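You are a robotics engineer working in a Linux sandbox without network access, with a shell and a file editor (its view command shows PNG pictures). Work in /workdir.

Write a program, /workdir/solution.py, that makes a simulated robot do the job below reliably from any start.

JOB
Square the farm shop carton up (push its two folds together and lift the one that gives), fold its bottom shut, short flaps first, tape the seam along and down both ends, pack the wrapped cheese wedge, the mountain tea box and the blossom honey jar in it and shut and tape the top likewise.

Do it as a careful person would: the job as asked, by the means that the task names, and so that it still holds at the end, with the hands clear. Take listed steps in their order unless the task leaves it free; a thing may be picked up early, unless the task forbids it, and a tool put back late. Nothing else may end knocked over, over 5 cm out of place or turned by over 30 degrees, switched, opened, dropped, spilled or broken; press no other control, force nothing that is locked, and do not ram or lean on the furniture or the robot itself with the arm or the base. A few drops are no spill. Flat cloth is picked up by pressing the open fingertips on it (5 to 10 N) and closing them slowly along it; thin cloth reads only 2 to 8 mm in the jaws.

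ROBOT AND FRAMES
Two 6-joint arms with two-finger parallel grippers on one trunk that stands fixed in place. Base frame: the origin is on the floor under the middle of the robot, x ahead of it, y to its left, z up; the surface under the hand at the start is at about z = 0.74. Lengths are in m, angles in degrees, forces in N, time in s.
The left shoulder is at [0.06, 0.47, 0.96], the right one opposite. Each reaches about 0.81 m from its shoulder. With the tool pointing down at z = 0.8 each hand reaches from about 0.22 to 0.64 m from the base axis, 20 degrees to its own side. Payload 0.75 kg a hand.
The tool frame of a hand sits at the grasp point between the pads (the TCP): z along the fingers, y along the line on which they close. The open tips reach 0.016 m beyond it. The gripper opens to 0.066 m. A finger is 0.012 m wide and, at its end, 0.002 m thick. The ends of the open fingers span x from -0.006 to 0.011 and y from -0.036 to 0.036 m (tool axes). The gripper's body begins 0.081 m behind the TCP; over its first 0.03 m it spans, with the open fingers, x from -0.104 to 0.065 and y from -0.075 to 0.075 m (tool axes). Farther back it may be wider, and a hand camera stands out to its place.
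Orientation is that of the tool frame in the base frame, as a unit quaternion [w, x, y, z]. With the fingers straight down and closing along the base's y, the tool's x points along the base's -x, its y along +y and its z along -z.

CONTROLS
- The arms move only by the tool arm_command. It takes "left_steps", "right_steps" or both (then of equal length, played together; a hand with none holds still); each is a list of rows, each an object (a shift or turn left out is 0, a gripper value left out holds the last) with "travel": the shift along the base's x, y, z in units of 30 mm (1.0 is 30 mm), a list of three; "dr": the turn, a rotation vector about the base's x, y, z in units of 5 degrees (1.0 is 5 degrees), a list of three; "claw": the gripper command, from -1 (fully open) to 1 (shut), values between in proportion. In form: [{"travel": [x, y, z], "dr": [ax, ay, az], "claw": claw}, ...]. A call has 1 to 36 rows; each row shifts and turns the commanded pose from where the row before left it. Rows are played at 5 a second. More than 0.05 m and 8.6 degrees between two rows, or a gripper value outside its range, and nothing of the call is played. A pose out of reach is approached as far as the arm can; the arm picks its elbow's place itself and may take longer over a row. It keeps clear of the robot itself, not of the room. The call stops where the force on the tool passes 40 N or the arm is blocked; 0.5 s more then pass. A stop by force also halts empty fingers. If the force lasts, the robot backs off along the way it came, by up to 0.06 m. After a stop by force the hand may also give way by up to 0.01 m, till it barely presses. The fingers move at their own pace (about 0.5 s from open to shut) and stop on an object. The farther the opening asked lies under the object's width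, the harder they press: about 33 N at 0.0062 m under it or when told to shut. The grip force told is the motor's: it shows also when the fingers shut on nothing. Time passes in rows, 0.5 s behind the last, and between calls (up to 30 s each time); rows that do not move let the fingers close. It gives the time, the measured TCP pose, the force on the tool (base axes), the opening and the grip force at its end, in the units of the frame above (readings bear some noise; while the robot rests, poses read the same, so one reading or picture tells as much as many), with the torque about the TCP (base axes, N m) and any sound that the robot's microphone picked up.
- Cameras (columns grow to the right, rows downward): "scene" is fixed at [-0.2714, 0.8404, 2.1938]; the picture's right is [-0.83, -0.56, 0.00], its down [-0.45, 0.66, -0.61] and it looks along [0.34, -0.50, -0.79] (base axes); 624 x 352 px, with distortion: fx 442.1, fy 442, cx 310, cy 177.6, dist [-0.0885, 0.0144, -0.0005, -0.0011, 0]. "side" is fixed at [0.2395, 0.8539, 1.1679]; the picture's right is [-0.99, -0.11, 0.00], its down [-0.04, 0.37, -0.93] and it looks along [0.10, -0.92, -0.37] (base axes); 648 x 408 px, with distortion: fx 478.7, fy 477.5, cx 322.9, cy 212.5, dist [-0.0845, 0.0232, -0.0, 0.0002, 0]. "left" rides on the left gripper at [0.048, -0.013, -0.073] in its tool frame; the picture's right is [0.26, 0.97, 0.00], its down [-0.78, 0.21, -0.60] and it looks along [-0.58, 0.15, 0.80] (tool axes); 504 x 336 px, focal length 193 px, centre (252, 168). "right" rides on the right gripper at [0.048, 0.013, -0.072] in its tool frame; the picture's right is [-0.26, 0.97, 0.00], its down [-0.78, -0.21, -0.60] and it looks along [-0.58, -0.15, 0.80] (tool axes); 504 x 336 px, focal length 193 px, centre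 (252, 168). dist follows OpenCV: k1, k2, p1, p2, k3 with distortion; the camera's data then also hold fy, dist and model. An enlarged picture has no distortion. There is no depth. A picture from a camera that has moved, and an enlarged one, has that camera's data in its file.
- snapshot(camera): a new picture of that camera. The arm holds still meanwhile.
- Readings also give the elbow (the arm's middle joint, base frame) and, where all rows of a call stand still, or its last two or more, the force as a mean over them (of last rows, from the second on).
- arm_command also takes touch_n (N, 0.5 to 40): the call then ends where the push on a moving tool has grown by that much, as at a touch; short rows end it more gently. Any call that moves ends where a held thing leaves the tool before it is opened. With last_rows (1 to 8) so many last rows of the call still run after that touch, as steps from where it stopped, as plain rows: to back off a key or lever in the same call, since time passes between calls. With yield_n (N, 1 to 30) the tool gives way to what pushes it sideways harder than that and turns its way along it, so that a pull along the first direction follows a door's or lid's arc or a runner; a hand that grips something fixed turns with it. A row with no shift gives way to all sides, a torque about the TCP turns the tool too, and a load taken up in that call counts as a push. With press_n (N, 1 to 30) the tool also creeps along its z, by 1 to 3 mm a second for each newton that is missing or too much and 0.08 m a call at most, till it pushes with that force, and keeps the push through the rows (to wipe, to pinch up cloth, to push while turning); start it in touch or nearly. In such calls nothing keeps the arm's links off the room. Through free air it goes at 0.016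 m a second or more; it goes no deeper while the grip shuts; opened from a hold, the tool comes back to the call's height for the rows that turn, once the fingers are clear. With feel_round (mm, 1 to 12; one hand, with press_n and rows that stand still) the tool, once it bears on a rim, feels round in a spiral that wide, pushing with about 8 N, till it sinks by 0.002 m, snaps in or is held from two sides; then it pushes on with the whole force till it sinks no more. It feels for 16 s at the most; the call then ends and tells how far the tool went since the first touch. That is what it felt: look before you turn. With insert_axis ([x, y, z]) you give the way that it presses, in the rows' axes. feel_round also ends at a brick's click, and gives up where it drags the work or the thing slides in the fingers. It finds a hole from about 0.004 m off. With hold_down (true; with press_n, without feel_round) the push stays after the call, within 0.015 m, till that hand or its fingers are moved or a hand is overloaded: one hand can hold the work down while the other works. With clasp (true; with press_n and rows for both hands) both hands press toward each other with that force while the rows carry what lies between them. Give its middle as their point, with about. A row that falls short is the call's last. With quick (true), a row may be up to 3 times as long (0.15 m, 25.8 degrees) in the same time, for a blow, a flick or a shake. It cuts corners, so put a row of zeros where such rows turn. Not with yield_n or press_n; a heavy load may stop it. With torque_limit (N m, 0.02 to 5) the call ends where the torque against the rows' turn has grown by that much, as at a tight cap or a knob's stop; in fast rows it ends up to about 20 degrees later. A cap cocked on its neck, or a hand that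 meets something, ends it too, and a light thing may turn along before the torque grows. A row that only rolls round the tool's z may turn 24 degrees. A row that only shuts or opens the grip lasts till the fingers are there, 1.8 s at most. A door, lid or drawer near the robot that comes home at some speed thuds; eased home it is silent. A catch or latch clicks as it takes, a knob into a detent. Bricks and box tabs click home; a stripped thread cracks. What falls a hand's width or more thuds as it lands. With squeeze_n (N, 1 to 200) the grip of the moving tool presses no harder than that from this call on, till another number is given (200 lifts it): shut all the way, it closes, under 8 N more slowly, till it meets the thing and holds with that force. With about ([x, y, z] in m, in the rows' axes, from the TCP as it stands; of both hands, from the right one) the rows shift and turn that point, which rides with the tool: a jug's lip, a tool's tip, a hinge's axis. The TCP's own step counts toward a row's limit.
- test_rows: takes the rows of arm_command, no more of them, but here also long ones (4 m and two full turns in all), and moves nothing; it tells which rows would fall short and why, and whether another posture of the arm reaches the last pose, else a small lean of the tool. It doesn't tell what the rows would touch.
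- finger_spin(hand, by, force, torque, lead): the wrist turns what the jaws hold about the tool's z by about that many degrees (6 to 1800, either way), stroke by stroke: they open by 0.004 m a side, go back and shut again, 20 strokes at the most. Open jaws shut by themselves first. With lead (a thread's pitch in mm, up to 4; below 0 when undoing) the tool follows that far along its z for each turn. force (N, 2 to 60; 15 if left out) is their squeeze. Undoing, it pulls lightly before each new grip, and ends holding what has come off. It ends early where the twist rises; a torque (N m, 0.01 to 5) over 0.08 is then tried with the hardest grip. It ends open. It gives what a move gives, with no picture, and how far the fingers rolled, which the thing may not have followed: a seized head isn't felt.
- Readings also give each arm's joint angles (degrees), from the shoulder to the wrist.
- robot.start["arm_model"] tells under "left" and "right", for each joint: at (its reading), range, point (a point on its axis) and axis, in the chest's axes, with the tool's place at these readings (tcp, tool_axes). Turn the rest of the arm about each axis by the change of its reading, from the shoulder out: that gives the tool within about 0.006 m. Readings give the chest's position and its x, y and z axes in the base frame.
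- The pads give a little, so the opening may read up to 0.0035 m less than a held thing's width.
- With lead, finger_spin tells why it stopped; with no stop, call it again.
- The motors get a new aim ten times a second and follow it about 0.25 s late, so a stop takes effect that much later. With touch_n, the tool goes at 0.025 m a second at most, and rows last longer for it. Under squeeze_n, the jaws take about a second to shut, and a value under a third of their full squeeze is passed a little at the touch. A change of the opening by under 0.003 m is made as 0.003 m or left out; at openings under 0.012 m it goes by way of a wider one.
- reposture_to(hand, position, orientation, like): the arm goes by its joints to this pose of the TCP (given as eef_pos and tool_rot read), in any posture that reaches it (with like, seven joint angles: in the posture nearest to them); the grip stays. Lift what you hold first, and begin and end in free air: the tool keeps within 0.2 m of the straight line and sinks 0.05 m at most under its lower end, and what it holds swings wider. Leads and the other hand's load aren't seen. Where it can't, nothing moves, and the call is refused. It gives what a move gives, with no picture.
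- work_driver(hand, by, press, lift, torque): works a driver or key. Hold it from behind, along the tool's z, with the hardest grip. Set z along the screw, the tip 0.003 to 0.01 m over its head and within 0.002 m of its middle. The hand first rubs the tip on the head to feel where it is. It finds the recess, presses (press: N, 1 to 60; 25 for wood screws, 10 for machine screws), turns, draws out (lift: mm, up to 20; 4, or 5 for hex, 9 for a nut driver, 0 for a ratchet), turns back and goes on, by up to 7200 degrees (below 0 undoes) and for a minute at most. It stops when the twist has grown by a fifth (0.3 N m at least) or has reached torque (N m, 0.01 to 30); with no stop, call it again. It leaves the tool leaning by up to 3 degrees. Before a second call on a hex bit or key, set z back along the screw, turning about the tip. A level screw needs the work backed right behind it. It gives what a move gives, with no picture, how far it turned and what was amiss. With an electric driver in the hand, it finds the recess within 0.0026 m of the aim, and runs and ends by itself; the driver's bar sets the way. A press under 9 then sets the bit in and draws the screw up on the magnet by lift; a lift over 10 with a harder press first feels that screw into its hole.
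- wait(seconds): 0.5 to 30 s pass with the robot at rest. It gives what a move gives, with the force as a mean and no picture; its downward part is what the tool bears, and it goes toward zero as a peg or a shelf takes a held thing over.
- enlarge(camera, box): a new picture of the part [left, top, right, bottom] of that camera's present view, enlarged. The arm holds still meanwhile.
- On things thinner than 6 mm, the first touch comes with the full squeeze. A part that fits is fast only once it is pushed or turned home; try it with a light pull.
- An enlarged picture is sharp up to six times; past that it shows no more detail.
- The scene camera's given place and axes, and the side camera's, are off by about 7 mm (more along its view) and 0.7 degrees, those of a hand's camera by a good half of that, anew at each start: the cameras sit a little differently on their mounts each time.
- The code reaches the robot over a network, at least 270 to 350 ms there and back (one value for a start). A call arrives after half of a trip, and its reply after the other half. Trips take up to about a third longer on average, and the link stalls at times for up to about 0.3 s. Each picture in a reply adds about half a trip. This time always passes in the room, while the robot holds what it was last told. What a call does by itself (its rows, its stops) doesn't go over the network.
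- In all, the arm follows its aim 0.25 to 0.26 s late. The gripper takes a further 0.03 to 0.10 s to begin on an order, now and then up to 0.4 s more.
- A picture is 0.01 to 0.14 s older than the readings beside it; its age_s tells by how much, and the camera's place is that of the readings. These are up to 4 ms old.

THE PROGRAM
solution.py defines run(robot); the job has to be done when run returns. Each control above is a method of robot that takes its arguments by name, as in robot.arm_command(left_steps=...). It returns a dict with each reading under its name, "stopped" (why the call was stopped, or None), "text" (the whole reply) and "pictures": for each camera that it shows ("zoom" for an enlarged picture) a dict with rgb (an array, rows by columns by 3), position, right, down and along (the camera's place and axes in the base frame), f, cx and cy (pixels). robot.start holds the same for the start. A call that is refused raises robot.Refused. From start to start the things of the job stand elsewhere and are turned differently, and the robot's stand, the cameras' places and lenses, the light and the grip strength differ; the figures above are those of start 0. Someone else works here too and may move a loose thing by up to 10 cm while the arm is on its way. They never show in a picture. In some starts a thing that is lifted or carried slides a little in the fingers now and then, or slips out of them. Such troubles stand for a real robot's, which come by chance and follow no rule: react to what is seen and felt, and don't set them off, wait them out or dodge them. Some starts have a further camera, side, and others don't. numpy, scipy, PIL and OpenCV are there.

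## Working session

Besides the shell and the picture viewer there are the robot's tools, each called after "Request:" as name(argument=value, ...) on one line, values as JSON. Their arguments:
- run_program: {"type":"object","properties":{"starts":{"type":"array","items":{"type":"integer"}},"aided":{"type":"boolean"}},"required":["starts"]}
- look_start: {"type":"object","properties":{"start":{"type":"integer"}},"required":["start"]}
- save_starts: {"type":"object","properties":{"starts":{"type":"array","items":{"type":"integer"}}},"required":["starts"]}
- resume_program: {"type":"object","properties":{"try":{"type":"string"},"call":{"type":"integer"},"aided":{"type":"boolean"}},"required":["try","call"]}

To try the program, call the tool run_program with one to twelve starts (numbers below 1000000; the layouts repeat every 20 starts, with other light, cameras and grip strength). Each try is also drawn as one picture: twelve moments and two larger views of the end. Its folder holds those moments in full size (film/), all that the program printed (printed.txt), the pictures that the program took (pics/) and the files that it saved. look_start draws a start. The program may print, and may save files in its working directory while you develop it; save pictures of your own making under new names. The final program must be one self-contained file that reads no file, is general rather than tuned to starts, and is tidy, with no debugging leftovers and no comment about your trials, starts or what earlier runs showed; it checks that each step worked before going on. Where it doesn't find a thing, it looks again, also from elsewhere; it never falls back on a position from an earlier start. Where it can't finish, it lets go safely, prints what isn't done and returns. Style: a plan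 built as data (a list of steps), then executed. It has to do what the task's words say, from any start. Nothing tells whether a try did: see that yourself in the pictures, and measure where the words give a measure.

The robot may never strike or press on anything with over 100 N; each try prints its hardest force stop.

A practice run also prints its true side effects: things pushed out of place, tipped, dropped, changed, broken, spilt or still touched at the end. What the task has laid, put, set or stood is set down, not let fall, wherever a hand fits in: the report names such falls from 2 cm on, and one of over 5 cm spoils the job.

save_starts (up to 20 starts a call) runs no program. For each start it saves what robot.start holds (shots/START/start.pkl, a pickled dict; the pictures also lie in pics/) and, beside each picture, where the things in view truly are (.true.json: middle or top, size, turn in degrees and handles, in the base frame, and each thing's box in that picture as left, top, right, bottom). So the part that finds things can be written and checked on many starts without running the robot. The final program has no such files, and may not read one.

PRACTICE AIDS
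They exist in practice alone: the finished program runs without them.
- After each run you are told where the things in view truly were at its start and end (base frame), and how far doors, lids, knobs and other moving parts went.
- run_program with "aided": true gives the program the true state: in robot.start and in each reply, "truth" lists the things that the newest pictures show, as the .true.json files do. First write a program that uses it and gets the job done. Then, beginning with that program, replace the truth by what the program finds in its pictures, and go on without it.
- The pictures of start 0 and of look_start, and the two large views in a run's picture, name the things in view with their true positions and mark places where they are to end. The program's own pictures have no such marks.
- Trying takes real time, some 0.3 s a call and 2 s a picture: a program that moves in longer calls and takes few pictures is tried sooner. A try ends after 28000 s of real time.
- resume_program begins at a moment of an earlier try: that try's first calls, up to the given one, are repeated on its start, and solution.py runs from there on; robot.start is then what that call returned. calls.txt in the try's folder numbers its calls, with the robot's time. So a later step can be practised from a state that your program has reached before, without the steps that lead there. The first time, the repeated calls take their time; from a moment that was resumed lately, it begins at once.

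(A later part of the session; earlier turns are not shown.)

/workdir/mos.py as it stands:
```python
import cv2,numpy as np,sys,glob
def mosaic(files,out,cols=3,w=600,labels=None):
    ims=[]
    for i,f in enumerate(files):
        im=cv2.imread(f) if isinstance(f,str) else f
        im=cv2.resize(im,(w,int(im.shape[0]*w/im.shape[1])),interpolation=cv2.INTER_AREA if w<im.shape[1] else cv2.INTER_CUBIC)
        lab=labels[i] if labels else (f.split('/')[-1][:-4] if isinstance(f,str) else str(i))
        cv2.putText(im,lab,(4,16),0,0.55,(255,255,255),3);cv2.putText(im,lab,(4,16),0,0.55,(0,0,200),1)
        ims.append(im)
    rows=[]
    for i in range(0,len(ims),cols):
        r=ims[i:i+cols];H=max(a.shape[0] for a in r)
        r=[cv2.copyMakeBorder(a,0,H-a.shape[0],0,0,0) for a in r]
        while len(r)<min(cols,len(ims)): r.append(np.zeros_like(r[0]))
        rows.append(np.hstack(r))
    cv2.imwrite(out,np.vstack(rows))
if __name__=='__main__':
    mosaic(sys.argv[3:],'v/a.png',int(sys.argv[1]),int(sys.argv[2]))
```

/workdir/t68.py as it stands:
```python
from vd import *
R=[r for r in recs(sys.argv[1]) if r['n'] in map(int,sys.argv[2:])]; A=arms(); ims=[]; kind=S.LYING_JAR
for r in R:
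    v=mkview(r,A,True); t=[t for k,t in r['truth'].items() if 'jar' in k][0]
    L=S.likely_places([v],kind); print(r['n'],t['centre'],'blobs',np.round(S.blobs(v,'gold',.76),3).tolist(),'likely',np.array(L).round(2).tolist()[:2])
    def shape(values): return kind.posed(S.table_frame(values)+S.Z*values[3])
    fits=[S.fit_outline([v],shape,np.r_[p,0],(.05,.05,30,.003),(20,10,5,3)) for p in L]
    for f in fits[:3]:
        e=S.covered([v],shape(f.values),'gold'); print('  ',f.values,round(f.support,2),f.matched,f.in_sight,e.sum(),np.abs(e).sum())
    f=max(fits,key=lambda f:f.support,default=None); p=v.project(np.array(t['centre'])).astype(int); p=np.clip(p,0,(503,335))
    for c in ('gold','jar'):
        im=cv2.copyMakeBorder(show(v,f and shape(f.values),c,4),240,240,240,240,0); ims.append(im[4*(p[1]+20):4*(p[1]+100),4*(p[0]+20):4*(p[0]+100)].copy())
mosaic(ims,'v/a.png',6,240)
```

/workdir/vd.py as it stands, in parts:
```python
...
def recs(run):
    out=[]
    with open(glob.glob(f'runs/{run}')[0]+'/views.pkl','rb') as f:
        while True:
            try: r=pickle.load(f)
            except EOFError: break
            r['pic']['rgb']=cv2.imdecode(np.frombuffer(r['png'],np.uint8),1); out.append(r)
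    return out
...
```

```bash
cd /workdir && cat src/d1_find.py src/d2_goods.py
```

```text
# ---------------------------------------------------------------------------------------------
# Steps: finding the things
# ---------------------------------------------------------------------------------------------

@dataclass
class Held:
    """A thing in a hand."""
    side: str
    thing: Thing
    pose: Pose                  # in the tool frame
    taken_from: np.ndarray      # its place on the table


class Job:
    """What the steps share: the arms, and what has been seen of the things."""

    def __init__(self, robot):
        self.rig = Rig(robot)
        self.places = {}            # of the things that lie on the table
        self.held = None
        self.lying = None           # the lying carton's place, and the angle between its walls
        self.carton = None          # the standing carton's middle, with x along its seam and z up
        self.flaps = (0, 0, 0, 0)   # the angles of its upper flaps
        self.colour_inside = {}     # by thing: how much of its colour the carton showed without it
        self.gun_home = None        # the place where the tape gun is to be put back
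        self.gun_astray = False     # whether the robot has moved it, and not yet seen it back there
        self.gun_grip = None        # the grip in which it was taken
        self.gun_seat = None        # how it was last seen to sit in that grip
        self.taped_to = None        # how far along the seam the tape has been laid
        self.stuck = False          # whether it has been heard under the pressed roller
        self.nudge = None           # what feeling and listening have added to the roller's goal
        self.trim = None            # what looking has added to its aim


LOOKOUTS = {
    FLAT_CARTON: [(0.36, -0.22), (0.42, -0.1), (0.38, -0.4)],
    **dict.fromkeys(GUNS, [(0.38, -0.52), (0.33, -0.68), (0.52, -0.55), (0.42, -0.78), (0.26, -0.42), (0.42, -0.28),
                           (0.26, -0.22), (0.55, -0.15)]),
    **dict.fromkeys(GOODS + JARS, [(0.4, 0.17), (0.42, 0), (0.33, 0.3), (0.54, 0.2), (0.3, 0.06), (0.55, 0),
                                   (0.36, -0.15), (0.45, 0.4)])}
ALOFT = 1.01                    # a hand above this height is clear of all that is on the table
SQUARING_PLACE = vec(0.378, -0.08, 0)
WORK_PLACE, WORK_YAW = vec(0.36, -0.015, 0), -18


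def look_at(rig, side, spot, distance=0.44, floor=ALOFT, steeply=False):
    """A hand's view of a spot on the table."""
    search_from = partial(viewpoints, rig[side], vec(spot[0], spot[1], TABLE), (distance, distance + 0.06), floor)
    poses = steeply and search_from(tilts=[8]) or search_from()
    if poses:
        rig.travel({side: nearest(side, poses)}, above=floor)
    return rig.look(side)


def sighting(views, kinds):
    """The first of some kinds of a thing with its place, or else the other kind that fits best."""
    place = search(views, kinds[0])
    if place is not None:
        return kinds[0], place
    seen = [(kind, search(views, kind)) for kind in kinds[1:]]
    return max(((kind, place) for kind, place in seen if place is not None), default=None,
               key=lambda item: covered(views, item[0].shape(item[1])).sum())


def find(job, *things):
    """Looks from one lookout after another till it has seen where the things are. Those that may
    have fallen over get a second look."""
    missing = list(things)
    side = "right" if things[0] in GUNS else "left"
    for spot in LOOKOUTS[things[0]]:
        view = look_at(job.rig, side, spot)
        for thing in list(missing):
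            kinds = next((kinds for kinds in (GUNS, JARS) if thing in kinds), [thing])
            seen = sighting([view], kinds)
            if seen and len(kinds) > 1:
                seen = sighting([look_at(job.rig, side, seen[1], 0.34, 0.95, kinds is JARS), view], kinds)
            if seen:
                job.places = dict([item for item in job.places.items() if item[0] not in kinds] + [seen])
                missing.remove(thing)
        if not missing:
            return
    raise Failed("not found: the " + " and the ".join(thing.name for thing in missing))


def calibrate_arms(job):
    """Views the flat carton in many postures; how it seems to shift tells each arm's errors."""
    rig = job.rig
    rig.travel(PARK, above=ALOFT)
    for spot in LOOKOUTS[FLAT_CARTON]:
        guesses = likely_places([look_at(rig, "right", spot)], FLAT_CARTON)
        if not guesses:
            continue
        views, target = [], vec(max(guesses[0][0], 0.35), guesses[0][1], TABLE)
        for side in ("right", "left"):
            for pose in most_varied(rig[side], viewpoints(rig[side], target, (0.3, 0.38, 0.46, 0.54), 0.9), 9):
                rig.travel({side: pose})
                views.append(rig.look(side))
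            rig.travel({side: PARK[side]})
        fit = calibrate(rig, views, max(guesses, key=lambda g: covered(views, FLAT_CARTON.shape(g)).sum()))
        if fit.support > 0.7:
            job.places[FLAT_CARTON], job.lying = fit.values[:3], np.r_[fit.values[:3], FLAT]
            return
    raise Failed("the flat carton was not seen well enough")


def watch(rig, sides=SIDES):
    """Lifts the hands to where their cameras overlook the carton, and returns their views."""
    rig.travel({side: looking_at(rig[side], vec(0.37, -0.03, 0.86), 0.42, -70 * SIDES[side], 33, -60 * SIDES[side])
                for side in sides}, above=ALOFT)
    return [rig.look(side) for side in sides]


def fit_carton(views, shape, guesses, spread):
    """The carton's values from the best of some guesses, or from near them if it has been moved."""
    def best_fit(starts):
        return max((fit_outline(views, shape, start, spread, (20, 10, 5, 3)) for start in starts),
                   key=lambda fit: fit.support)

    fit = best_fit(guesses)
    if fit.support < 0.7:
        shifts = block(np.arange(-3, 4) * 0.035, np.arange(-3, 4) * 0.035, (-40, -20, 0, 20, 40))
        fit = best_fit([fit.values] + [max((np.r_[guess[:3] + shift, guess[3:]] for shift in shifts),
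                                           key=lambda start: covered(views, shape(start)).sum())
                                       for guess in guesses])
    if fit.support < 0.5:
        raise Failed("the carton does not look as it should")
    return fit.values


def measure_lying(job):
    """Renews the lying carton's values. It may have been slid to its place, and opened out."""
    def opened(lying, corner):
        return np.r_[table_frame(lying).place(Y * WIDTH * (cos(lying[3]) - cos(corner)) / 2)[:2], lying[2], corner]

    guesses = [opened(lying, corner) for lying in (job.lying, np.r_[SQUARING_PLACE, FLAT]) for corner in (FLAT, 60, 90)]
    job.lying = fit_carton(watch(job.rig), lying_carton, guesses, (0.03, 0.03, 10, 15))


def measure_carton(job, *flaps, sides=SIDES):
    """Renews the standing carton's pose and its upper flaps' angles, from guesses at those; returns
    the views that they were taken from."""
    height = job.carton.p[2]

    def shape(values):
        frame = Pose(vec(values[0], values[1], height), rz(values[2]))
        return carton_parts(frame, values[3], values[4:], 90 * (height < BOTTOM_UP))

    guesses = [np.r_[job.carton.p[:2], heading(job.carton.R[:, 0]), 90, angles] for angles in flaps or [job.flaps]]
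    views = watch(job.rig, sides)
    x, y, yaw, corner, *job.flaps = fit_carton(views, shape, guesses, (0.03, 0.03, 10, 3, 10, 10, 10, 10))
    job.carton = Pose(vec(x, y, height), rz(yaw))
    if abs(corner - 90) > 12:
        raise Failed("the carton does not stand square")
    return views


def look_again(job):
    """Renews what is known of the carton after a step that may have been left half done."""
    if job.carton:
        right, _, left, _ = job.flaps
        measure_carton(job, *((a, short, b, short) for a, b in ((right, left), (55, left), (55, 55), (90, 90))
                              for short in (0, 85)))
    elif job.lying is not None:
        measure_lying(job)


# ---------------------------------------------------------------------------------------------
# Steps: picking things up and making room
# ---------------------------------------------------------------------------------------------

SHELF = [(0.578, 0.26), (0.252, 0.22), (0.578, 0.168), (0.578, 0.12),   # where the goods wait
         (0.55, 0.275), (0.6, 0.275), (0.578, 0.21), (0.252, 0.19), (0.252, 0.25)]
RELAYS = block((0.4, 0.47, 0.33), (0.05, -0.03, 0.12), [0])[:, :2]      # both hands reach these
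ROOM_NEEDED = [(0.22, 0.505, -0.5, 0.135), (0.3, 0.505, 0.135, 0.5)]    # x and y ranges, for the hands
PACKING_LEAN = 15
LEANS = (PACKING_LEAN, 0, 25, -15, 35, 45, 55)
YAWS = (0, 180, 90, 270, 30, 210, 150, 330, 60, 240, 120, 300)
CARRYING = 0.85                                                         # goods pass over each other
OPEN_CARTON = [block([-0.115, 0.115], [-half, half], heights)           # its walls, and its spread flaps
               for half, heights in ((0.08, [-0.06, 0.06]), (0.102, [0.06, 0.085]), (0.122, [0.085, 0.125]))]


def headroom(job):
    return CARRYING if job.carton is None else 0.96


def grips(thing, leans):
    """The poses in which a hand can hold a thing, in the thing's frame."""
    return [Pose(thing.grip, leaning(yaw, lean, yaw), WIDE) for lean in leans for yaw in thing.grip_turns]


def hover(pose):
    return pose.back(0.1) + Z * 0.025


def inside(box, points, margin=0.0):
    return ((box.min(0) - margin < points) & (points < box.max(0) + margin)).all(1).any()


def meets_carton(frame, points, margin):
    return any(inside(box, frame.inverted.place(points), margin) for box in OPEN_CARTON)


def is_clear(job, thing, points, margin):
    """Whether points keep off the robot's platform, the standing carton and all things but one."""
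    return not (inside(PLATFORM, points) or job.carton and meets_carton(job.carton, points, margin)
                or any(other.touches(place, points, margin)
                       for other, place in job.places.items() if other is not thing))


def hand_room(pose):
    return np.concatenate([pose.back(distance).place(HAND_POINTS) for distance in (0, 0.025)])


def can_hold(job, side, thing, place, grip):
    pose = table_frame(place) @ grip
    carried = (hover(pose) @ grip.inverted).place(thing.footprint(np.zeros(3)) - Z * TABLE)
    return (reachable(side, pose, hover(pose)) and lowest(pose) > TABLE + 0.002
            and is_clear(job, thing, hand_room(pose), 0.006) and not inside(PLATFORM, pose.place(HAND_CAMERA), 0.022)
            and (thing in GUNS or carried[:, 0].min() > PLATFORM[:, 0].max() + 0.01))


def packing_grip(job, thing, place):
    """The left hand's best grip for packing a thing, with the carton where it stands or will stand."""
    frame, planned = table_frame(place), Pose(WORK_PLACE + Z * UPRIGHT, rz(WORK_YAW))
    options = [grip for grip in grips(thing, [PACKING_LEAN]) if can_hold(job, "left", thing, place, grip)
               and (job.carton or not meets_carton(planned, hand_room(frame @ grip), 0.018))]
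    return min(options, key=lambda grip: abs(inverse("left", frame @ grip)[5]), default=None)


def out_of_the_way(thing, place, slack=0.0):
    x, y, _ = thing.footprint(place).T
    return not any(((x0 + slack < x) & (x < x1 - slack) & (y0 < y) & (y < y1 - slack)).any()
                   for x0, x1, y0, y1 in ROOM_NEEDED)


def ways_to_move(job, side, thing, place):
    """Yields a grip on a thing and a free place to take it to, for one spot after another: on the
    shelf with the left hand, or where the left hand reaches with the right one."""
    def suits(grip, goal):
        if not (is_clear(job, thing, thing.footprint(goal), 0.028) and can_hold(job, side, thing, goal, grip)):
            return False
        if side == "left":
            return out_of_the_way(thing, goal) and packing_grip(job, thing, goal)
        return any(can_hold(job, "left", thing, goal, other) for other in grips(thing, [PACKING_LEAN]))

    held = [grip for grip in grips(thing, LEANS) if can_hold(job, side, thing, place, grip)]
    for spot in SHELF if side == "left" else RELAYS:
        ways = ((grip, np.r_[spot, yaw]) for yaw in YAWS for grip in held[:8])
        yield from itertools.islice((way for way in ways if suits(*way)), 1)


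def shelving(job, waiting):
    """The left hand's moves that bring the most of the waiting goods to the shelf, in their order."""
    best = []
    for thing in waiting:
        place = job.places[thing]
        for grip, goal in list(itertools.islice(ways_to_move(job, "left", thing, place), 3)):
            job.places[thing] = goal
            moves = [("left", thing, grip, goal)] + shelving(job, [other for other in waiting if other is not thing])
            job.places[thing] = place
            if len(moves) == len(waiting):
                return moves
            best = max(best, moves, key=len)
    return best


def pick_up(job, side, thing, grip, squeeze, above):
    """Closes a hand on a thing, looking twice on the way. Returns False, with the thing's place
    renewed, if it was not where it was thought to be or is not between the fingers."""
    rig, arm = job.rig, job.rig[side]
    rig.travel({side: hover(table_frame(job.places[thing]) @ grip)}, above=above)
    for distance in (0.06, 0.03):
        known, seen = table_frame(job.places[thing]), search([rig.look(side)], thing, job.places[thing])
        if seen is None:
            find(job, thing)
            if thing not in job.places or norm(job.places[thing][:2] - known.p[:2]) > 0.012:
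                return False
            seen = job.places[thing]
            rig.travel({side: hover(known @ grip)}, above=above)
        seen[2] = heading(known.R[:, 0]) + wrap(seen[2] - heading(known.R[:, 0]), thing.turns.stop - thing.turns.start)
        job.places[thing] = seen
        pose = table_frame(seen) @ grip
        if norm(pose.p - (known @ grip).p) > 0.025 or abs(turn_of(pose.R @ (known @ grip).R.T)[2]) > 15:
            return False
        rig.move({side: pose.back(distance)}, rest=2)
    if rig.move({side: pose}, step=0.01, rest=2, free=0, must=False) and norm(arm.lag) < 0.009:
        if abs(rig.grip(side, 0, squeeze) - thing.grip_width) < 0.011:
            job.held = Held(side, thing, grip.inverted, job.places.pop(thing))
            return True
        rig.grip(side, WIDE)
    rig.move({side: hover(pose)})
    find(job, thing)
    return False


def let_go(job):
    job.rig.grip(job.held.side, WIDE)
    job.rig[job.held.side].load, job.held = (0.0, TIP), None


def fit_held(job, parts, pose, guesses, spread):
    """The values for which pose(*values) shows the held thing as its hand's camera sees it."""
    view = job.rig.look(job.held.side)
    view.known[:] = True                # it lies in front of the fingers

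    def shape(values):
        return [(colour, (view.tool @ pose(*values)).place(corners)) for colour, corners in parts]

    fit = max((fit_outline([view], shape, guess, spread, (30, 15, 7, 3)) for guess in guesses),
              key=lambda fit: fit.matched.sum())
    if fit.support < 0.24:
        raise Failed(f"the {job.held.thing.name} is not in the hand as it should be")
    return fit.values


def measure_held(job):
    """Renews the pose in the hand of one of the goods, as it may have slid."""
    def pose(droop, x, y, z):
        return Pose(vec(x, y, z), ry(-droop)) @ job.held.pose

    droop, x, _, z = fit_held(job, job.held.thing.parts, pose, block((0, -8, 8), [0], [0], [0]),
                              (5, 0.01, 0.0015, 0.005))
    job.held.pose = pose(droop, x, 0, np.clip(z / 2, -0.002, 0.008))


def lift_good(job, side, thing, grip):
    if not pick_up(job, side, thing, grip, 15, headroom(job)):
        return False
    arm = job.rig[side]
    pose, arm.load = arm.aim.but(opening=None), (0.15, np.zeros(3))
    job.rig.move({side: pose + Z * 0.025}, {side: hover(pose)}, step=0.02, free=0)
    return True


def set_down(job, goal):
    """Sets the held one of the goods on the table, and looks where it has come to stand."""
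    rig, held = job.rig, job.held
    side, thing = held.side, held.thing
    rig.travel({side: hover(table_frame(goal) @ held.pose.inverted)}, above=headroom(job))
    measure_held(job)
    pose = table_frame(goal) @ held.pose.inverted
    rig.move({side: pose + Z * 0.025}, rest=1)
    rig.move({side: pose}, step=0.007, rest=2, free=0)
    let_go(job)
    rig.move({side: pose.back(0.04)}, {side: hover(pose)}, rest=1)
    seen = search([rig.look(side)], thing, goal)
    if seen is None:
        find(job, thing)
    else:
        job.places[thing] = seen


def can_move(job, thing, place):
    return any(next(ways_to_move(job, side, thing, place), None) for side in SIDES)


def slide_box(job, thing):
    """Draws a box that no hand can grip to where one can, with the fingertips on its top."""
    rig, place = job.rig, job.places[thing]
    top = vec(place[0], place[1], TABLE + thing.room[2])
    for yaw, tilt, side in itertools.product((0, 45, -45, 90, -90), (25, 35, 45, 55), SIDES):
        toward = heading(top - SHOULDER[side])
        touch = tips_at(top, leaning(toward, tilt, toward + yaw), vec(0.008, 0, 0.016), opening=0.015)
        if not reachable(side, touch, touch + Z * 0.04) or not is_clear(job, thing, touch.place(HAND_POINTS), 0.004):
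            continue
        for length, way in itertools.product((0.05, 0.08, 0.11), (180, 150, 210, 120, 240, 90, 270, 60, 30)):
            shift = length * vec(cos(way), sin(way), 0)
            swept = np.concatenate([thing.footprint(place + shift * k / 4) for k in range(1, 5)])
            if (is_clear(job, thing, np.r_[swept, (touch + shift).place(HAND_POINTS)], 0.004)
                    and reachable(side, touch + shift)
                    and all(can_move(job, thing, place + shift * k) for k in (0.8, 1))):
                rig.travel({side: touch + Z * 0.04}, above=headroom(job))
                pressed = (touch + Z * -0.003).but(push=Z * -5)
                rig.move({side: touch + Z * 0.008}, {side: pressed}, {side: pressed + shift},
                         {side: touch + shift + Z * 0.05}, step=0.008, free=0)
                rig.travel({side: PARK[side]}, above=headroom(job))
                find(job, thing)
                return True
    return False


def stand_jar_up(job):
    """Turns the fallen jar upright in a leaning hand. Where no hand can lean that way, it is first
    laid down elsewhere."""
    def ways(place, kind, within):
        for side, grip in itertools.product(SIDES, grips(LYING_JAR, (45, 35, 55, -35, -25, 0, 15))):
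            if can_hold(job, side, LYING_JAR, place, grip):
                goals = (np.r_[spot, yaw] for spot in [*RELAYS, *SHELF] for yaw in YAWS)
                yield from ((side, grip, kind, within, goal) for goal in goals
                            if is_clear(job, LYING_JAR, kind.footprint(goal), 0.028)
                            and can_hold(job, side, kind, goal, within.inverted @ grip))

    place = job.places[LYING_JAR]
    relays = (way for way in ways(place, LYING_JAR, Pose(np.zeros(3), np.eye(3)))
              if next(ways(way[-1], JAR, JAR_LAID), None))
    side, grip, kind, within, goal = next(itertools.chain(ways(place, JAR, JAR_LAID), relays), [None] * 5)
    if not side:
        raise Failed("no hand can get at the fallen jar")
    job.rig.travel(PARK, above=headroom(job))
    if lift_good(job, side, LYING_JAR, grip):
        job.held = Held(side, kind, job.held.pose @ within, goal)
        set_down(job, goal)
    job.rig.travel(PARK, above=headroom(job))


def set_aside(job, things):
    """Brings goods to where the left hand can fetch them, and where they leave room for the carton."""
    rig = job.rig

    def ready(thing):
        place = job.places[thing]
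        return (job.carton or out_of_the_way(thing, place, 0.012)) and packing_grip(job, thing, place)

    for _ in range(15):
        if LYING_JAR in job.places:
            stand_jar_up(job)
            continue
        waiting = [thing for thing in things if not ready(thing)]
        if not waiting:
            return
        relays = (("right", thing, *way) for thing in waiting
                  for way in ways_to_move(job, "right", thing, job.places[thing]))
        side, thing, grip, goal = next(itertools.chain(shelving(job, waiting), relays), [None] * 4)
        if side != "left":
            rig.travel(PARK, above=headroom(job))
        if not side:
            if not any(slide_box(job, thing) for thing in waiting if thing is not JAR):
                raise Failed("no hand can get at the " + waiting[0].name)
        elif lift_good(job, side, thing, grip):
            set_down(job, goal)
        if side == "right":
            rig.travel({side: PARK[side]}, above=headroom(job))
    raise Failed("the goods could not be set aside")


def make_room(job):
    find(job, *GOODS)
    set_aside(job, GOODS)
```

```bash
cd /workdir && cat src/c_vision.py
```

```text
# ---------------------------------------------------------------------------------------------
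# Seeing: pictures, and fitting a thing's outline to them
# ---------------------------------------------------------------------------------------------

COLOURS = {     # ranges of hue (degrees) and saturation
    "card": ((24, 39), (0.23, 0.58)),
    "yellow": ((38.5, 70), (0.2, 0.64)),
    "gold": ((33.5, 58), (0.55, 1)),
    "green": ((85, 175), (0.13, 1)),
    "red": ((-15, 14), (0.42, 1)),
    "tape": ((17, 37), (0.57, 1)),
    "jar": ((15, 60), (0.1, 0.25, 0.55, 1))}                # its label, or its honey
LABELLED = ("yellow", "green", "jar")   # things of these colours bear white print
SCREEN = None                           # the colour of a part that only hides others
PLATFORM = block([-0.2, 0.19], [-0.66, 0.66], [0.79, 0.835])


class View:
    """A picture from a hand camera, with its colours made neutral and the robot masked out."""

    def __init__(self, arm, picture):
        self.arm, self.joints, self.tool = arm, arm.joints, arm.pose
        self.on_hand = mounting(arm, picture)
        self.focal, self.centre = picture["f"], vec(picture["cx"], picture["cy"]) - 0.5
        rgb = cv2.GaussianBlur(picture["rgb"].astype(np.float32), (0, 0), 0.6) + 1
        tints = (rgb / rgb.mean(2, keepdims=True))[(rgb.min(2) > 50) & (rgb.max(2) < 235)][::7]
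        cast = np.ones(3)
        for within in (0.2, 0.1, 0.05):
            cast = np.median(np.r_[[cast], tints[np.abs(tints - cast).max(1) < within]], axis=0)
        rgb = (rgb / cast).astype(np.float32)
        hue, self.saturation, self.value = cv2.split(cv2.cvtColor(rgb, cv2.COLOR_RGB2HSV))
        self.hue, self.chroma = wrap(hue), rgb - rgb.mean(2, keepdims=True)
        finger = np.r_[block([-0.006, 0.011], [-0.003, 0.005], [0.018]),
                       block([-0.028, 0.028], [0.003, 0.029], [-0.045])] + Y * arm.opening / 2
        self.past_fingers = ~self.cover([self.tool.place(finger), self.tool.place(finger * (1, -1, 1))])
        self.known = self.past_fingers & ~self.cover([PLATFORM]) & (self.value > 35)
        self.maps, self.weight = {}, 1

    def camera(self, errors=None):
        """The camera's true pose, by the arm's known errors or by trial ones."""
        errors = self.arm.errors if errors is None else errors
        tool = true_pose(self.arm.side, self.joints, errors)
        return Pose(tool.place(self.on_hand.p + errors[CAMERA_SHIFT]),
                    tool.R @ turn(errors[CAMERA_TURN]) @ self.on_hand.R)

    def project(self, points, camera=None):
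        camera = camera or self.camera()
        local = (points - camera.p) @ camera.R
        return self.centre + self.focal * local[..., :2] / np.maximum(local[..., 2:], 0.005)

    def on_level(self, pixel, height):
        """The point at a given height that a pixel shows."""
        camera = self.camera()
        ray = camera.R @ np.r_[(pixel - self.centre) / self.focal, 1]
        return camera.p + ray * (height - camera.p[2]) / min(ray[2], -0.01)

    def cover(self, solids, camera=None):
        """The pixels that convex solids cover."""
        camera = camera or self.camera()
        mask = np.zeros(self.value.shape, np.uint8)
        for corners in solids:
            depth = (corners - camera.p) @ camera.R[:, 2] - 0.005
            cuts = [a + (b - a) * da / (da - db) for a, da in zip(corners[depth > 0], depth[depth > 0])
                    for b, db in zip(corners[depth <= 0], depth[depth <= 0])]
            if depth.max() > 0:
                pixels = self.project(np.array([*corners[depth > 0], *cuts]), camera)
                cv2.fillConvexPoly(mask, cv2.convexHull(np.int32(pixels * 4)), 1, shift=2)
        return mask > 0

    def with_glare(self, mask):
        """Adds the small bright patches that border on a mask, since bare metal mirrors the lamps."""
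        least = np.where(self.hue > 33, max(195, 1.2 * np.median(self.value)), 228)
        _, patches = cv2.connectedComponents(cv2.medianBlur(((self.value > least) & ~mask).astype(np.uint8), 3))
        near = cv2.dilate(mask.astype(np.uint8), np.ones((7, 7)))
        sizes, borders = np.bincount(patches.ravel()), np.bincount(patches.ravel(), near.ravel())
        glare = ((borders > 0.5 * np.sqrt(sizes)) & (sizes < 3500))[patches]
        return cv2.morphologyEx((mask | glare).astype(np.uint8), cv2.MORPH_CLOSE, np.ones((3, 3))) > 0

    def evidence(self, colour):
        """For each pixel 1 where it has the colour, -1 where it has not and 0 where it is hidden."""
        if colour not in self.maps:
            hues, saturations = COLOURS[colour]
            mask = ((hues[0] < self.hue) & (self.hue < hues[1]) & (self.value > (25 if colour == "red" else 42))
                    & (np.searchsorted(saturations, self.saturation) % 2 == 1))
            mask = cv2.medianBlur(mask.astype(np.uint8), 5 if colour == "jar" else 3) > 0
            if colour == "gold":
                mask = self.with_glare(mask)
            if colour in LABELLED:
                mask = binary_fill_holes(mask)
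            telling = (self.value > 65 * (colour != "red")) & ((self.value < 240) | (colour not in LABELLED))
            self.maps[colour] = np.where(mask, 1, -1 * telling).astype(np.float32) * self.known
        return self.maps[colour]


def sample(image, pixels):
    return map_coordinates(image, [pixels[..., 1], pixels[..., 0]], order=1)


def outline(view, parts, camera):
    """Points on the outline of convex parts: the two corners that each lies between, its share of
    the way from one to the other, its outward normal in the picture and its part's colour."""
    rows, first = [], 0
    covers = {colour: view.cover([c for other, c in parts if other in (colour, SCREEN)], camera).astype(np.float32)
              for colour in {colour for colour, _ in parts} - {SCREEN}}
    for colour, corners in parts:
        pixels = view.project(corners, camera)
        hull = cv2.convexHull(pixels.astype(np.float32), returnPoints=False)[:, 0]
        ahead = ((corners - camera.p) @ camera.R[:, 2] > 0.01) & (colour is not SCREEN)
        for a, b in zip(hull, np.roll(hull, -1)):
            side = pixels[b] - pixels[a]
            count = min(int(norm(side) / 6 + 0.7), 60) * (ahead[a] and ahead[b])
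            rows += [(first + a, first + b, (k + 0.5) / count, side[1] / norm(side), -side[0] / norm(side),
                      list(COLOURS).index(colour)) for k in range(count)]
        first += len(corners)
    rows = np.array(rows).reshape(-1, 6)
    beyond = view.project(points_of(rows, parts), camera) + 3 * rows[:, 3:5]
    for colour, cover in covers.items():
        rows[(rows[:, 5] == list(COLOURS).index(colour)) & (sample(cover, beyond) > 0.5), 5] = -1
    return rows[rows[:, 5] >= 0]


def points_of(rows, parts):
    corners = np.concatenate([corners for _, corners in parts])
    a, b, share = corners[rows[:, 0].astype(int)], corners[rows[:, 1].astype(int)], rows[:, 2:3]
    return a + (b - a) * share


def match_edges(view, parts, camera, reach):
    """The outline's points that have an edge of their colour within reach (pixels), where those
    edges lie, and how many points are in plain sight."""
    rows = outline(view, parts, camera)
    pixels, normals = view.project(points_of(rows, parts), camera), rows[:, 3:5]
    steps = np.arange(-reach - 3, reach + 4)
    lines = pixels[:, None] + steps[:, None] * normals[:, None]
    profile = np.zeros(lines.shape[:2])
    for k in np.unique(rows[:, 5]):
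        profile[rows[:, 5] == k] = sample(view.evidence(list(COLOURS)[int(k)]), lines[rows[:, 5] == k])
    pairs = (profile[:, 1:] + profile[:, :-1]) / 2
    strength = np.minimum(pairs[:, :-5], -pairs[:, 5:])
    best = (np.minimum(strength, 0.7) - 0.2 * np.abs(steps[3:-3]) / reach).argmax(1)
    found = strength[np.arange(len(rows)), best] > 0.5
    near = steps[3:-3][best, None] + np.arange(-3.5, 3.6, 0.5)
    lines = pixels[:, None] + near[..., None] * normals[:, None]
    tones = np.stack([sample(view.chroma[..., k], lines) for k in range(3)], axis=2)
    change = np.linalg.norm(tones[:, 2:] - tones[:, :-2], axis=2)
    weight = np.maximum(change - 0.5 * change.max(1, keepdims=True, initial=0), 0) + 1e-9
    edges = pixels + normals * ((weight * near[:, 1:-1]).sum(1) / weight.sum(1))[:, None]
    in_sight = np.abs(profile[:, [reach, -reach - 1]]).min(1) > 0.9
    return rows[found], edges[found], int((in_sight | found).sum())


@dataclass
class Fit:
    values: np.ndarray
    matched: np.ndarray     # by view: points of the outline that lie on an edge
    in_sight: np.ndarray    # by view: points of the outline that are not hidden

    @property
    def support(self):
        return self.matched.sum() / (self.in_sight.sum() + 5)


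def fit_outline(views, shape, guess, spread, reaches=(14, 7, 3), cameras=None):
    """Adjusts the values of shape(values), a list of (colour, corners), till its outline lies on
    the views' edges. spread says how far each value is likely to be from its guess."""
    fixed = [view.camera() for view in views]
    cameras = cameras or (lambda _: fixed)
    guess, spread = np.asarray(guess, float), np.asarray(spread, float)

    def misses(scaled):
        values = guess + scaled * spread
        parts = shape(values)
        return [((view.project(points_of(rows, parts), camera) - edges) * rows[:, 3:5]).sum(1)
                for view, camera, (rows, edges, _) in zip(views, cameras(values), matches)]

    def costs(scaled):
        pixels = np.concatenate(misses(scaled))
        weights = np.repeat([view.weight for view in views], [len(rows) for rows, _, _ in matches])
        return np.r_[weights * pixels / (1 + (pixels / slack) ** 2) ** 0.35, 2 * scaled]

    scaled = np.zeros(len(guess))
    for reach in reaches:
        values, slack = guess + scaled * spread, reach / 3
        parts = shape(values)
        matches = [match_edges(view, parts, camera, reach) for view, camera in zip(views, cameras(values))]
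        scaled = least_squares(costs, scaled, max_nfev=5).x
    return Fit(guess + scaled * spread, np.array([(np.abs(m) < 1.5).sum() for m in misses(scaled)]),
               np.array([count for _, _, count in matches]))


def covered(views, parts, only=None):
    """The evidence for the parts' colours, or for only one, in all the pixels where they would show."""
    evidence = []
    for view in views:
        eye, hidden = view.camera().p, np.zeros_like(view.known)
        for colour, corners in sorted(parts, key=lambda part: norm(part[1].mean(0) - eye) * (part[0] is not SCREEN)):
            shown = view.cover([corners]) & ~hidden
            hidden |= shown
            if colour is not SCREEN and only in (None, colour):
                evidence.append(view.evidence(colour)[shown])
    return np.concatenate(evidence)


def blobs(view, colour, height):
    """Where over the table the larger patches of a colour lie, if they are at a given height."""
    _, _, stats, middles = cv2.connectedComponentsWithStats((view.evidence(colour) > 0).astype(np.uint8))
    order = [k for k in np.argsort(-stats[:, 4]) if k and stats[k, 4] > 60]
    spots = [view.on_level(middles[k], height) for k in order]
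    return [spot[:2] for spot in spots if 0.15 < spot[0] < 0.8 and -0.9 < spot[1] < 0.55][:5]


# ---------------------------------------------------------------------------------------------
# The things of the job
# ---------------------------------------------------------------------------------------------

LENGTH, WIDTH, FLAP, BOARD = 0.22, 0.15, 0.075, 0.003       # the carton's inner measures
LONG_HINGE, SHORT_HINGE = 0.051, 0.047                      # from its middle along its height
FLAT = 2.3                                                  # its corner's angle while it lies flat
UPRIGHT, BOTTOM_UP = 0.7925, 0.8665                         # its middle's height, on its bottom or on flaps
LYING = np.array([Y, Z, X]).T


def carton_parts(frame, corner, upper=(0, 0, 0, 0), lower=0):
    """The carton's walls and flaps. The frame's x is along its length and z toward the upper flaps,
    whose angles are given in the order -y, +x, +y, -x; corner is the angle between its walls."""
    across = vec(-cos(corner), sin(corner), 0) * WIDTH / 2
    posts = [s * X * LENGTH / 2 + t * across for s, t in ((-1, -1), (1, -1), (1, 1), (-1, 1))]
    solids = []
    for k, angle in enumerate(upper):
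        start, end = posts[k], posts[(k + 1) % 4]
        length, hinge = norm(end - start), (LONG_HINGE, SHORT_HINGE)[k % 2]
        wall = Pose(start, rz(heading(end - start)))
        solids.append(wall.place(block([0, length], [-BOARD, 0], [-hinge, hinge])))
        flap = block([BOARD, length - BOARD], [-BOARD / 2, BOARD / 2], [0, FLAP])
        for end, fold in ((1, angle), (-1, lower)):
            solids.append(wall.place((flap @ rx(fold) + vec(0, -BOARD / 2, hinge)) * (1, 1, end)))
    return [("card", frame.place(solid)) for solid in solids]


def lying_frame(x, y, yaw, corner):
    return Pose(vec(x, y, TABLE + BOARD + sin(corner) * WIDTH / 2), rz(yaw) @ LYING)


def lying_carton(values):
    return carton_parts(lying_frame(*values), values[3])


def table_frame(place):
    return Pose(vec(place[0], place[1], TABLE), rz(place[2]))


@dataclass(eq=False)
class Thing:
    """A rigid thing on the table; its place is its x, y and yaw."""
    name: str
    parts: list                 # (colour, corners) in its own frame; it is spotted by the first
    turns: range                # the yaws from which it is fitted
    room: np.ndarray            # half its length, half its width, and its height
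    grip: np.ndarray = None     # where the TCP holds it, in its own frame
    grip_turns: tuple = None    # the hand's yaws about it
    grip_width: float = None    # about, on whichever side it lies

    def shape(self, place):
        return self.posed(table_frame(place))

    def posed(self, frame):
        return [(colour, frame.place(corners)) for colour, corners in self.parts]

    def footprint(self, place):
        return table_frame(place).place(block(np.linspace(-1, 1, 7), (-1, 0, 1), [0]) * self.room)

    def touches(self, place, points, margin):
        frame = table_frame(place)
        return bool((np.abs((points - frame.p) @ frame.R) < self.room + margin).all(1).any())


CHEESE = Thing("cheese wedge", [("yellow", np.r_[block([-0.0595], [-0.0265, 0.0265], [0, 0.038]),
                                                 block([0.0595], [-0.012, 0.012], [0, 0.038])])],
               range(0, 360, 20), vec(0.06, 0.026, 0.04), vec(-0.008, 0, 0.03), (0, 180), 0.04)
TEA = Thing("tea box", [("green", block([-0.0545, 0.0545], [-0.0255, 0.0255], [0, 0.039]))],
            range(0, 180, 20), vec(0.055, 0.026, 0.04), vec(0, 0, 0.03), (0, 180), 0.044)
LID = drum(0, 0, 0.021, [0.043, 0.062])
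JAR = Thing("honey jar", [("gold", LID)],
            range(1), vec(0.026, 0.026, 0.062), vec(0, 0, 0.05), tuple(range(0, 360, 30)), 0.043)
JAR_LAID = Pose(vec(0.052, 0, 0.028), ry(-97))          # the jar on its side, in a frame under its lid
LYING_JAR = Thing(JAR.name, [(colour, JAR_LAID.place(corners)) for colour, corners in (
                      ("gold", LID), ("jar", LID), ("jar", drum(0, 0, 0.023, [0.004, 0.037])))],
                  range(0, 360, 30), vec(0.054, 0.027, 0.054), vec(0.022, 0, 0.031), (0, 180), 0.051)
HANDLE = rounded((-0.192, -0.0575), (-0.039, -0.015), (0.012, 0.046), 0.006)
ROLL = "tape", drum(0, 0, 0.0538, [0.004, 0.054])
GUN = Thing("tape gun", [("red", drum(0, 0, 0.0364, [0.053, 0.054])), ROLL, ("red", HANDLE)],
            range(0, 360, 15), vec(0.19, 0.075, 0.06), vec(-0.0817, -0.027, 0.019), (180, 187, 173, 194), 0.023)
FLAT_CARTON = Thing("flat carton", [(colour, corners - Z * TABLE) for colour, corners in lying_carton((0, 0, 0, FLAT))],
                    range(-90, 90, 15), vec(0.127, 0.187, 0.0075))
GOODS = (CHEESE, TEA, JAR)
ROLLER = vec(0.1053, -0.0618, 0.029)    # the middle of the gun's roller, in the gun's frame
ROLLER_RADIUS, ROLLER_HALF = 0.012, 0.025
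LOOSE_TAPE = vec(*((x, y, z) for x, y in ((0.048, 0.0244), (0.0946, -0.0672), (0.1, -0.0728), (0.107, -0.0738))
                   for z in (0.005, 0.053)))
HELD_GUN = [("tape", drum(0, 0, 0.0525, [0.004, 0.054])), ("red", HANDLE), ("tape", LOOSE_TAPE)]
SIDE_PLATE = vec((-0.072, -0.042, 0), (-0.072, 0.012, 0), (0.026, 0.012, 0), (0.108, -0.065, 0), (0.101, -0.072, 0))
TAIL = vec(-0.14, -0.027, 0.029)        # held here, the gun hangs straight down


def fallen_gun(roll, pitch, height):
    """The gun as it rests on another side, in a frame under its tail."""
    R = ry(pitch) @ rx(roll)
    pose = Pose(Z * height - R @ TAIL * (1, 1, 0), R)
    parts = [(colour, pose.place(corners)) for colour, corners in (("red", HANDLE), ROLL, (SCREEN, SIDE_PLATE))]
    return Thing(GUN.name, parts, GUN.turns, vec(0.25, 0.08, 0.12), Z * 0.021, (0, 180), GUN.grip_width)


UPTURNED_GUN = fallen_gun(180, -4.5, 0.06)
GUN_ON_ROLLER, GUN_ON_ROLL = fallen_gun(90, -7, 0.061), fallen_gun(-90, -21.5, 0.054)
GUNS, JARS = (GUN, UPTURNED_GUN, GUN_ON_ROLLER, GUN_ON_ROLL), (JAR, LYING_JAR)


def likely_places(views, thing):
    """Rough places of a thing, by how well it would cover patches of its colour, the best first."""
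    colour, corners = thing.parts[0]
    shifts = block(*[(-0.05, 0, 0.05) if thing is FLAT_CARTON else [0]] * 2, [0])
    places = [np.r_[spot, yaw] + shift for spot in blobs(views[0], colour, TABLE + corners[:, 2].mean())
              for shift in shifts for yaw in thing.turns]
    scores = np.array([covered(views, thing.shape(place)).sum() for place in places])
    return [places[k] for k in np.argsort(-scores)[:5] if scores[k] > 0]


def search(views, thing, known=None):
    """The place of a thing as the views show it, or None if its outline has too little support.
    Of yaws that look alike, it gives the one nearest to that of a known place."""
    def shape(values):
        return thing.posed(table_frame(values) + Z * values[3])

    def filled(fit):
        evidence = covered(views, shape(fit.values), thing.parts[0][0])
        return evidence.sum() / (np.abs(evidence).sum() + 60)

    guesses = likely_places(views, thing) + ([] if known is None else [known])
    fits = [fit_outline(views, shape, np.r_[place, 0], (0.05, 0.05, 30, 0.003), (20, 10, 5, 3)) for place in guesses]
    least, filling = (0.45, 0.05) if thing in GUNS[1:] + JARS[1:] else (0.55, 0.3)
    least = least if known is None else 0.35
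    fits = [fit for fit in fits if fit.support > least and filled(fit) > filling and abs(fit.values[3]) < 0.012]
    if not fits:
        return None
    x, y, yaw, _ = max(fits, key=lambda fit: (3 * fit.matched - fit.in_sight).sum()).values
    near = 0 if known is None else known[2]
    return vec(x, y, near + wrap(yaw - near, thing.turns.stop - thing.turns.start))


def calibrate(rig, views, guess):
    """Finds both arms' errors, and the flat carton's place, from views of that carton."""
    def errors(values, side):
        return values[3:].reshape(2, -1)[list(SIDES).index(side)]

    fit = fit_outline(views, FLAT_CARTON.shape,
                      np.r_[guess, 0 * ERROR_SPREAD, 0 * ERROR_SPREAD],
                      np.r_[0.05, 0.05, 10, ERROR_SPREAD, ERROR_SPREAD], (40, 25, 15, 8, 4, 3, 3),
                      lambda values: [view.camera(errors(values, view.arm.side)) for view in views])
    for side in SIDES:
        rig[side].errors = errors(fit.values, side)
        rig[side].aim = rig[side].pose
    return fit


# ---------------------------------------------------------------------------------------------
# Choosing where to look from
# ---------------------------------------------------------------------------------------------

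GAZE = ry(-16)                          # its z is the middle of what a hand camera sees past the fingers
PARK = {side: Pose(vec(0.3, 0.42 * s, 1.06), rz(-10 * s) @ DOWN, WIDE) for side, s in SIDES.items()}


def looking_at(arm, target, distance, toward, tilt, yaw):
    """The pose in which a hand's camera sees a target along a line that leans toward a heading."""
    sight = leaning(toward, tilt, yaw)
    return tips_at(target - sight[:, 2] * distance, sight @ GAZE.T, arm.camera.p, opening=WIDE)


def viewpoints(arm, target, distances, floor, tilts=(8, 25, 42), near=0.2, far=0.56):
    """All poses on a coarse grid from which a hand's camera has a clear view of a target."""
    poses = []
    for way in itertools.product(distances, range(0, 360, 30), tilts, range(0, 360, 30)):
        pose = looking_at(arm, target, *way)
        points = pose.place(HAND_POINTS)
        if (points[:, 2].min() > floor and points[:, 0].max() < far and pose.place(arm.camera.p)[0] > near
                and reachable(arm.side, pose)):
            poses.append(pose)
    return poses


def nearest(side, poses):
    """The pose whose posture is nearest to the parked one."""
    parked = inverse(side, PARK[side])
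    return min(poses, key=lambda pose: norm(inverse(side, pose) - parked))


def most_varied(arm, poses, count):
    """So many of the poses, starting with the nearest, that their joint angles differ most."""
    joints = np.array([inverse(arm.side, pose) for pose in poses])
    gaps = np.linalg.norm((joints[:, None] - joints) * (1.5, 1.5, 1.5, 1, 1, 0.5), axis=2)
    chosen = [int(np.abs(joints - arm.joints).max(1).argmin())]
    while len(chosen) < count:
        chosen.append(int(gaps[chosen].min(0).argmax()))
    tour = [chosen.pop(0)]
    while chosen:
        tour.append(chosen.pop(gaps[tour[-1], chosen].argmin()))
    return [poses[k] for k in tour]
```

```bash
cd /workdir && cat vd.py; grep -n "JAR\|FAILED\|####" runs/103_start13/printed.txt runs/103_start2/printed.txt runs/103_start8/printed.txt | cut -c1-220; python3 - <<'E'
from vd import *
for run in ('103_start13','103_start2','103_start8'):
    print(run,[r['n'] for r in recs(run)][-22:])
E
```

```text
import pickle,cv2,numpy as np,glob,types,time,sys
from mos import mosaic
np.set_printoptions(precision=3,suppress=True,linewidth=200)
S=types.ModuleType('S'); sys.modules['S']=S; exec(''.join(open(f).read() for f in sorted(glob.glob('/workdir/src/[a-e]*_*.py'))),S.__dict__)
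def recs(run):
    out=[]
    with open(glob.glob(f'runs/{run}')[0]+'/views.pkl','rb') as f:
        while True:
            try: r=pickle.load(f)
            except EOFError: break
            r['pic']['rgb']=cv2.imdecode(np.frombuffer(r['png'],np.uint8),1); out.append(r)
    return out
def arms(): return {s:types.SimpleNamespace(side=s,errors=np.zeros(17)) for s in S.SIDES}
def mkview(r,A,own=False):
    a=A[r['side']]; p=r['pic']; a.opening=r['opening']
    if own: a.errors=r['errors']
    if 'joints' in r: a.joints=r['joints']
    else:
        R=np.array([p['right'],p['down'],p['along']]).T@r['camera'][1].T; a.joints=S.inverse(a.side,S.Pose(np.array(p['position'])-R@r['camera'][0],R))
    a.pose=S.true_pose(a.side,a.joints,a.errors); v=S.View(a,p); v.rec=r; return v
def show(v,parts=None,colour=None,sc=1,reach=3):
    im=v.rec['pic']['rgb'][:,:,::-1].copy()
    if colour:
        e=v.evidence(colour); im[e==0]=im[e==0]//2+(60,0,0); im[e>0]=im[e>0]//2+(0,110,0)
    im=cv2.resize(im,None,fx=sc,fy=sc,interpolation=cv2.INTER_CUBIC)
    if parts is not None:
        for p in v.project(S.points_of(S.outline(v,parts,v.camera()),parts)): cv2.circle(im,tuple(np.int32(np.clip((p+.5)*sc-.5,-1e4,1e4)*4)),4,(255,0,255),-1,shift=2)
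        for p in S.match_edges(v,parts,v.camera(),reach)[1]: cv2.circle(im,tuple(np.int32(((p+.5)*sc-.5)*4)),3,(0,255,255),-1,shift=2)
    return im
def truth(R):
    T={}
    for r in R: T.update(r['truth'])
    return T
103_start13 [139, 142, 144, 150, 155, 158, 160, 166, 171, 175, 177, 193, 194, 196, 198, 200, 202, 204, 206, 208, 210, 212]
103_start2 [70, 72, 78, 83, 85, 87, 93, 98, 100, 102, 120, 121, 123, 125, 127, 129, 131, 133, 135, 137, 139, 141]
103_start8 [67, 69, 75, 80, 82, 84, 90, 95, 97, 99, 116, 117, 119, 121, 123, 126, 128, 130, 132, 134, 136, 139]
```

```bash
cd /workdir && ls runs/103_start13 | head; for s in 13 2 8; do grep -h "JAR\|FAILED\|####" runs/103_start$s/log.txt runs/103_start$s/printed.txt 2>/dev/null| cut -c1-220; done; python3 t68.py 103_start13 196 198 200 202 204 206 | cut -c1-200
```

```text
calls.txt
film
film.png
log.txt
pics
printed.txt
solution.py
state.pkl
views.pkl
z125_jar.png
#### drop 0
   JAR c123 dropped ([0.464, -0.014, 0.765], -105.0, 97)
   JAR c172 back ([0.243, 0.223, 0.771], -44.0, 0)
#### drop 1
   JAR c185 dropped ([0.35, 0.119, 0.777], 71.0, 52)
FAILED c212 Failed('not found: the honey jar') ['make_room:1280', 'find:924']
   JAR c213 end ([0.333, 0.131, 0.765], 7.0, 97)
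#### drop 0
   JAR c111 dropped ([0.437, 0.167, 0.777], -155.0, 49)
FAILED c141 Failed('not found: the honey jar') ['make_room:1280', 'find:924']
   JAR c142 end ([0.432, 0.186, 0.765], -162.0, 97)
#### drop 0
   JAR c107 dropped ([0.393, 0.059, 0.765], -62.0, 97)
   FAILED in stand_jar_up c140 Failed('no hand can get at the fallen jar') ['stand_jar_up:1241']
FAILED c140 Failed('no hand can get at the fallen jar') ['make_room:1281', 'set_aside:1259', 'g:2378', 'stand_jar_up:1241']
   JAR c141 end ([0.393, 0.059, 0.765], -62.0, 97)
196 [0.333, 0.131, 0.765] blobs [[0.334, 0.14], [0.341, 0.1]] likely []
198 [0.333, 0.131, 0.765] blobs [[0.548, 0.262], [0.332, 0.143], [0.341, 0.103]] likely [[0.55, 0.26, 330.0], [0.55, 0.26, 0.0]]
   [  0.564   0.254 343.834   0.   ] 0.37 [10] [22] 111.0 215.0
   [ 0.566  0.254 -1.615  0.   ] 0.35 [8] [18] 99.0 203.0
   [  0.559   0.255 314.05    0.   ] 0.29 [7] [19] 132.0 240.0
200 [0.333, 0.131, 0.765] blobs [[0.577, 0.257], [0.334, 0.137]] likely [[0.33, 0.14, 300.0], [0.33, 0.14, 330.0]]
   [  0.332   0.142 290.251  -0.   ] 0.64 [34] [48] 126.0 418.0
   [  0.332   0.144 291.9    -0.001] 0.7 [37] [48] 120.0 416.0
   [  0.333   0.138 -12.243   0.   ] 0.16 [6] [33] 115.0 313.0
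202 [0.333, 0.131, 0.765] blobs [[0.328, 0.142], [0.344, 0.151]] likely [[0.33, 0.14, 300.0], [0.34, 0.15, 270.0]]
   [  0.331   0.146 286.909  -0.   ] 0.58 [31] [48] -125.0 431.0
   [  0.331   0.146 286.715  -0.   ] 0.57 [30] [48] -125.0 431.0
204 [0.333, 0.131, 0.765] blobs [[0.343, 0.117]] likely [[0.34, 0.12, 180.0], [0.34, 0.12, 120.0]]
   [  0.349   0.107 167.814   0.   ] 0.36 [21] [53] -24.0 468.0
   [  0.345   0.107 113.512   0.   ] 0.41 [21] [46] 29.0 339.0
   [  0.349   0.109 171.223   0.   ] 0.39 [22] [52] -2.0 474.0
206 [0.333, 0.131, 0.765] blobs [[0.346, 0.112], [0.336, 0.143]] likely []
```

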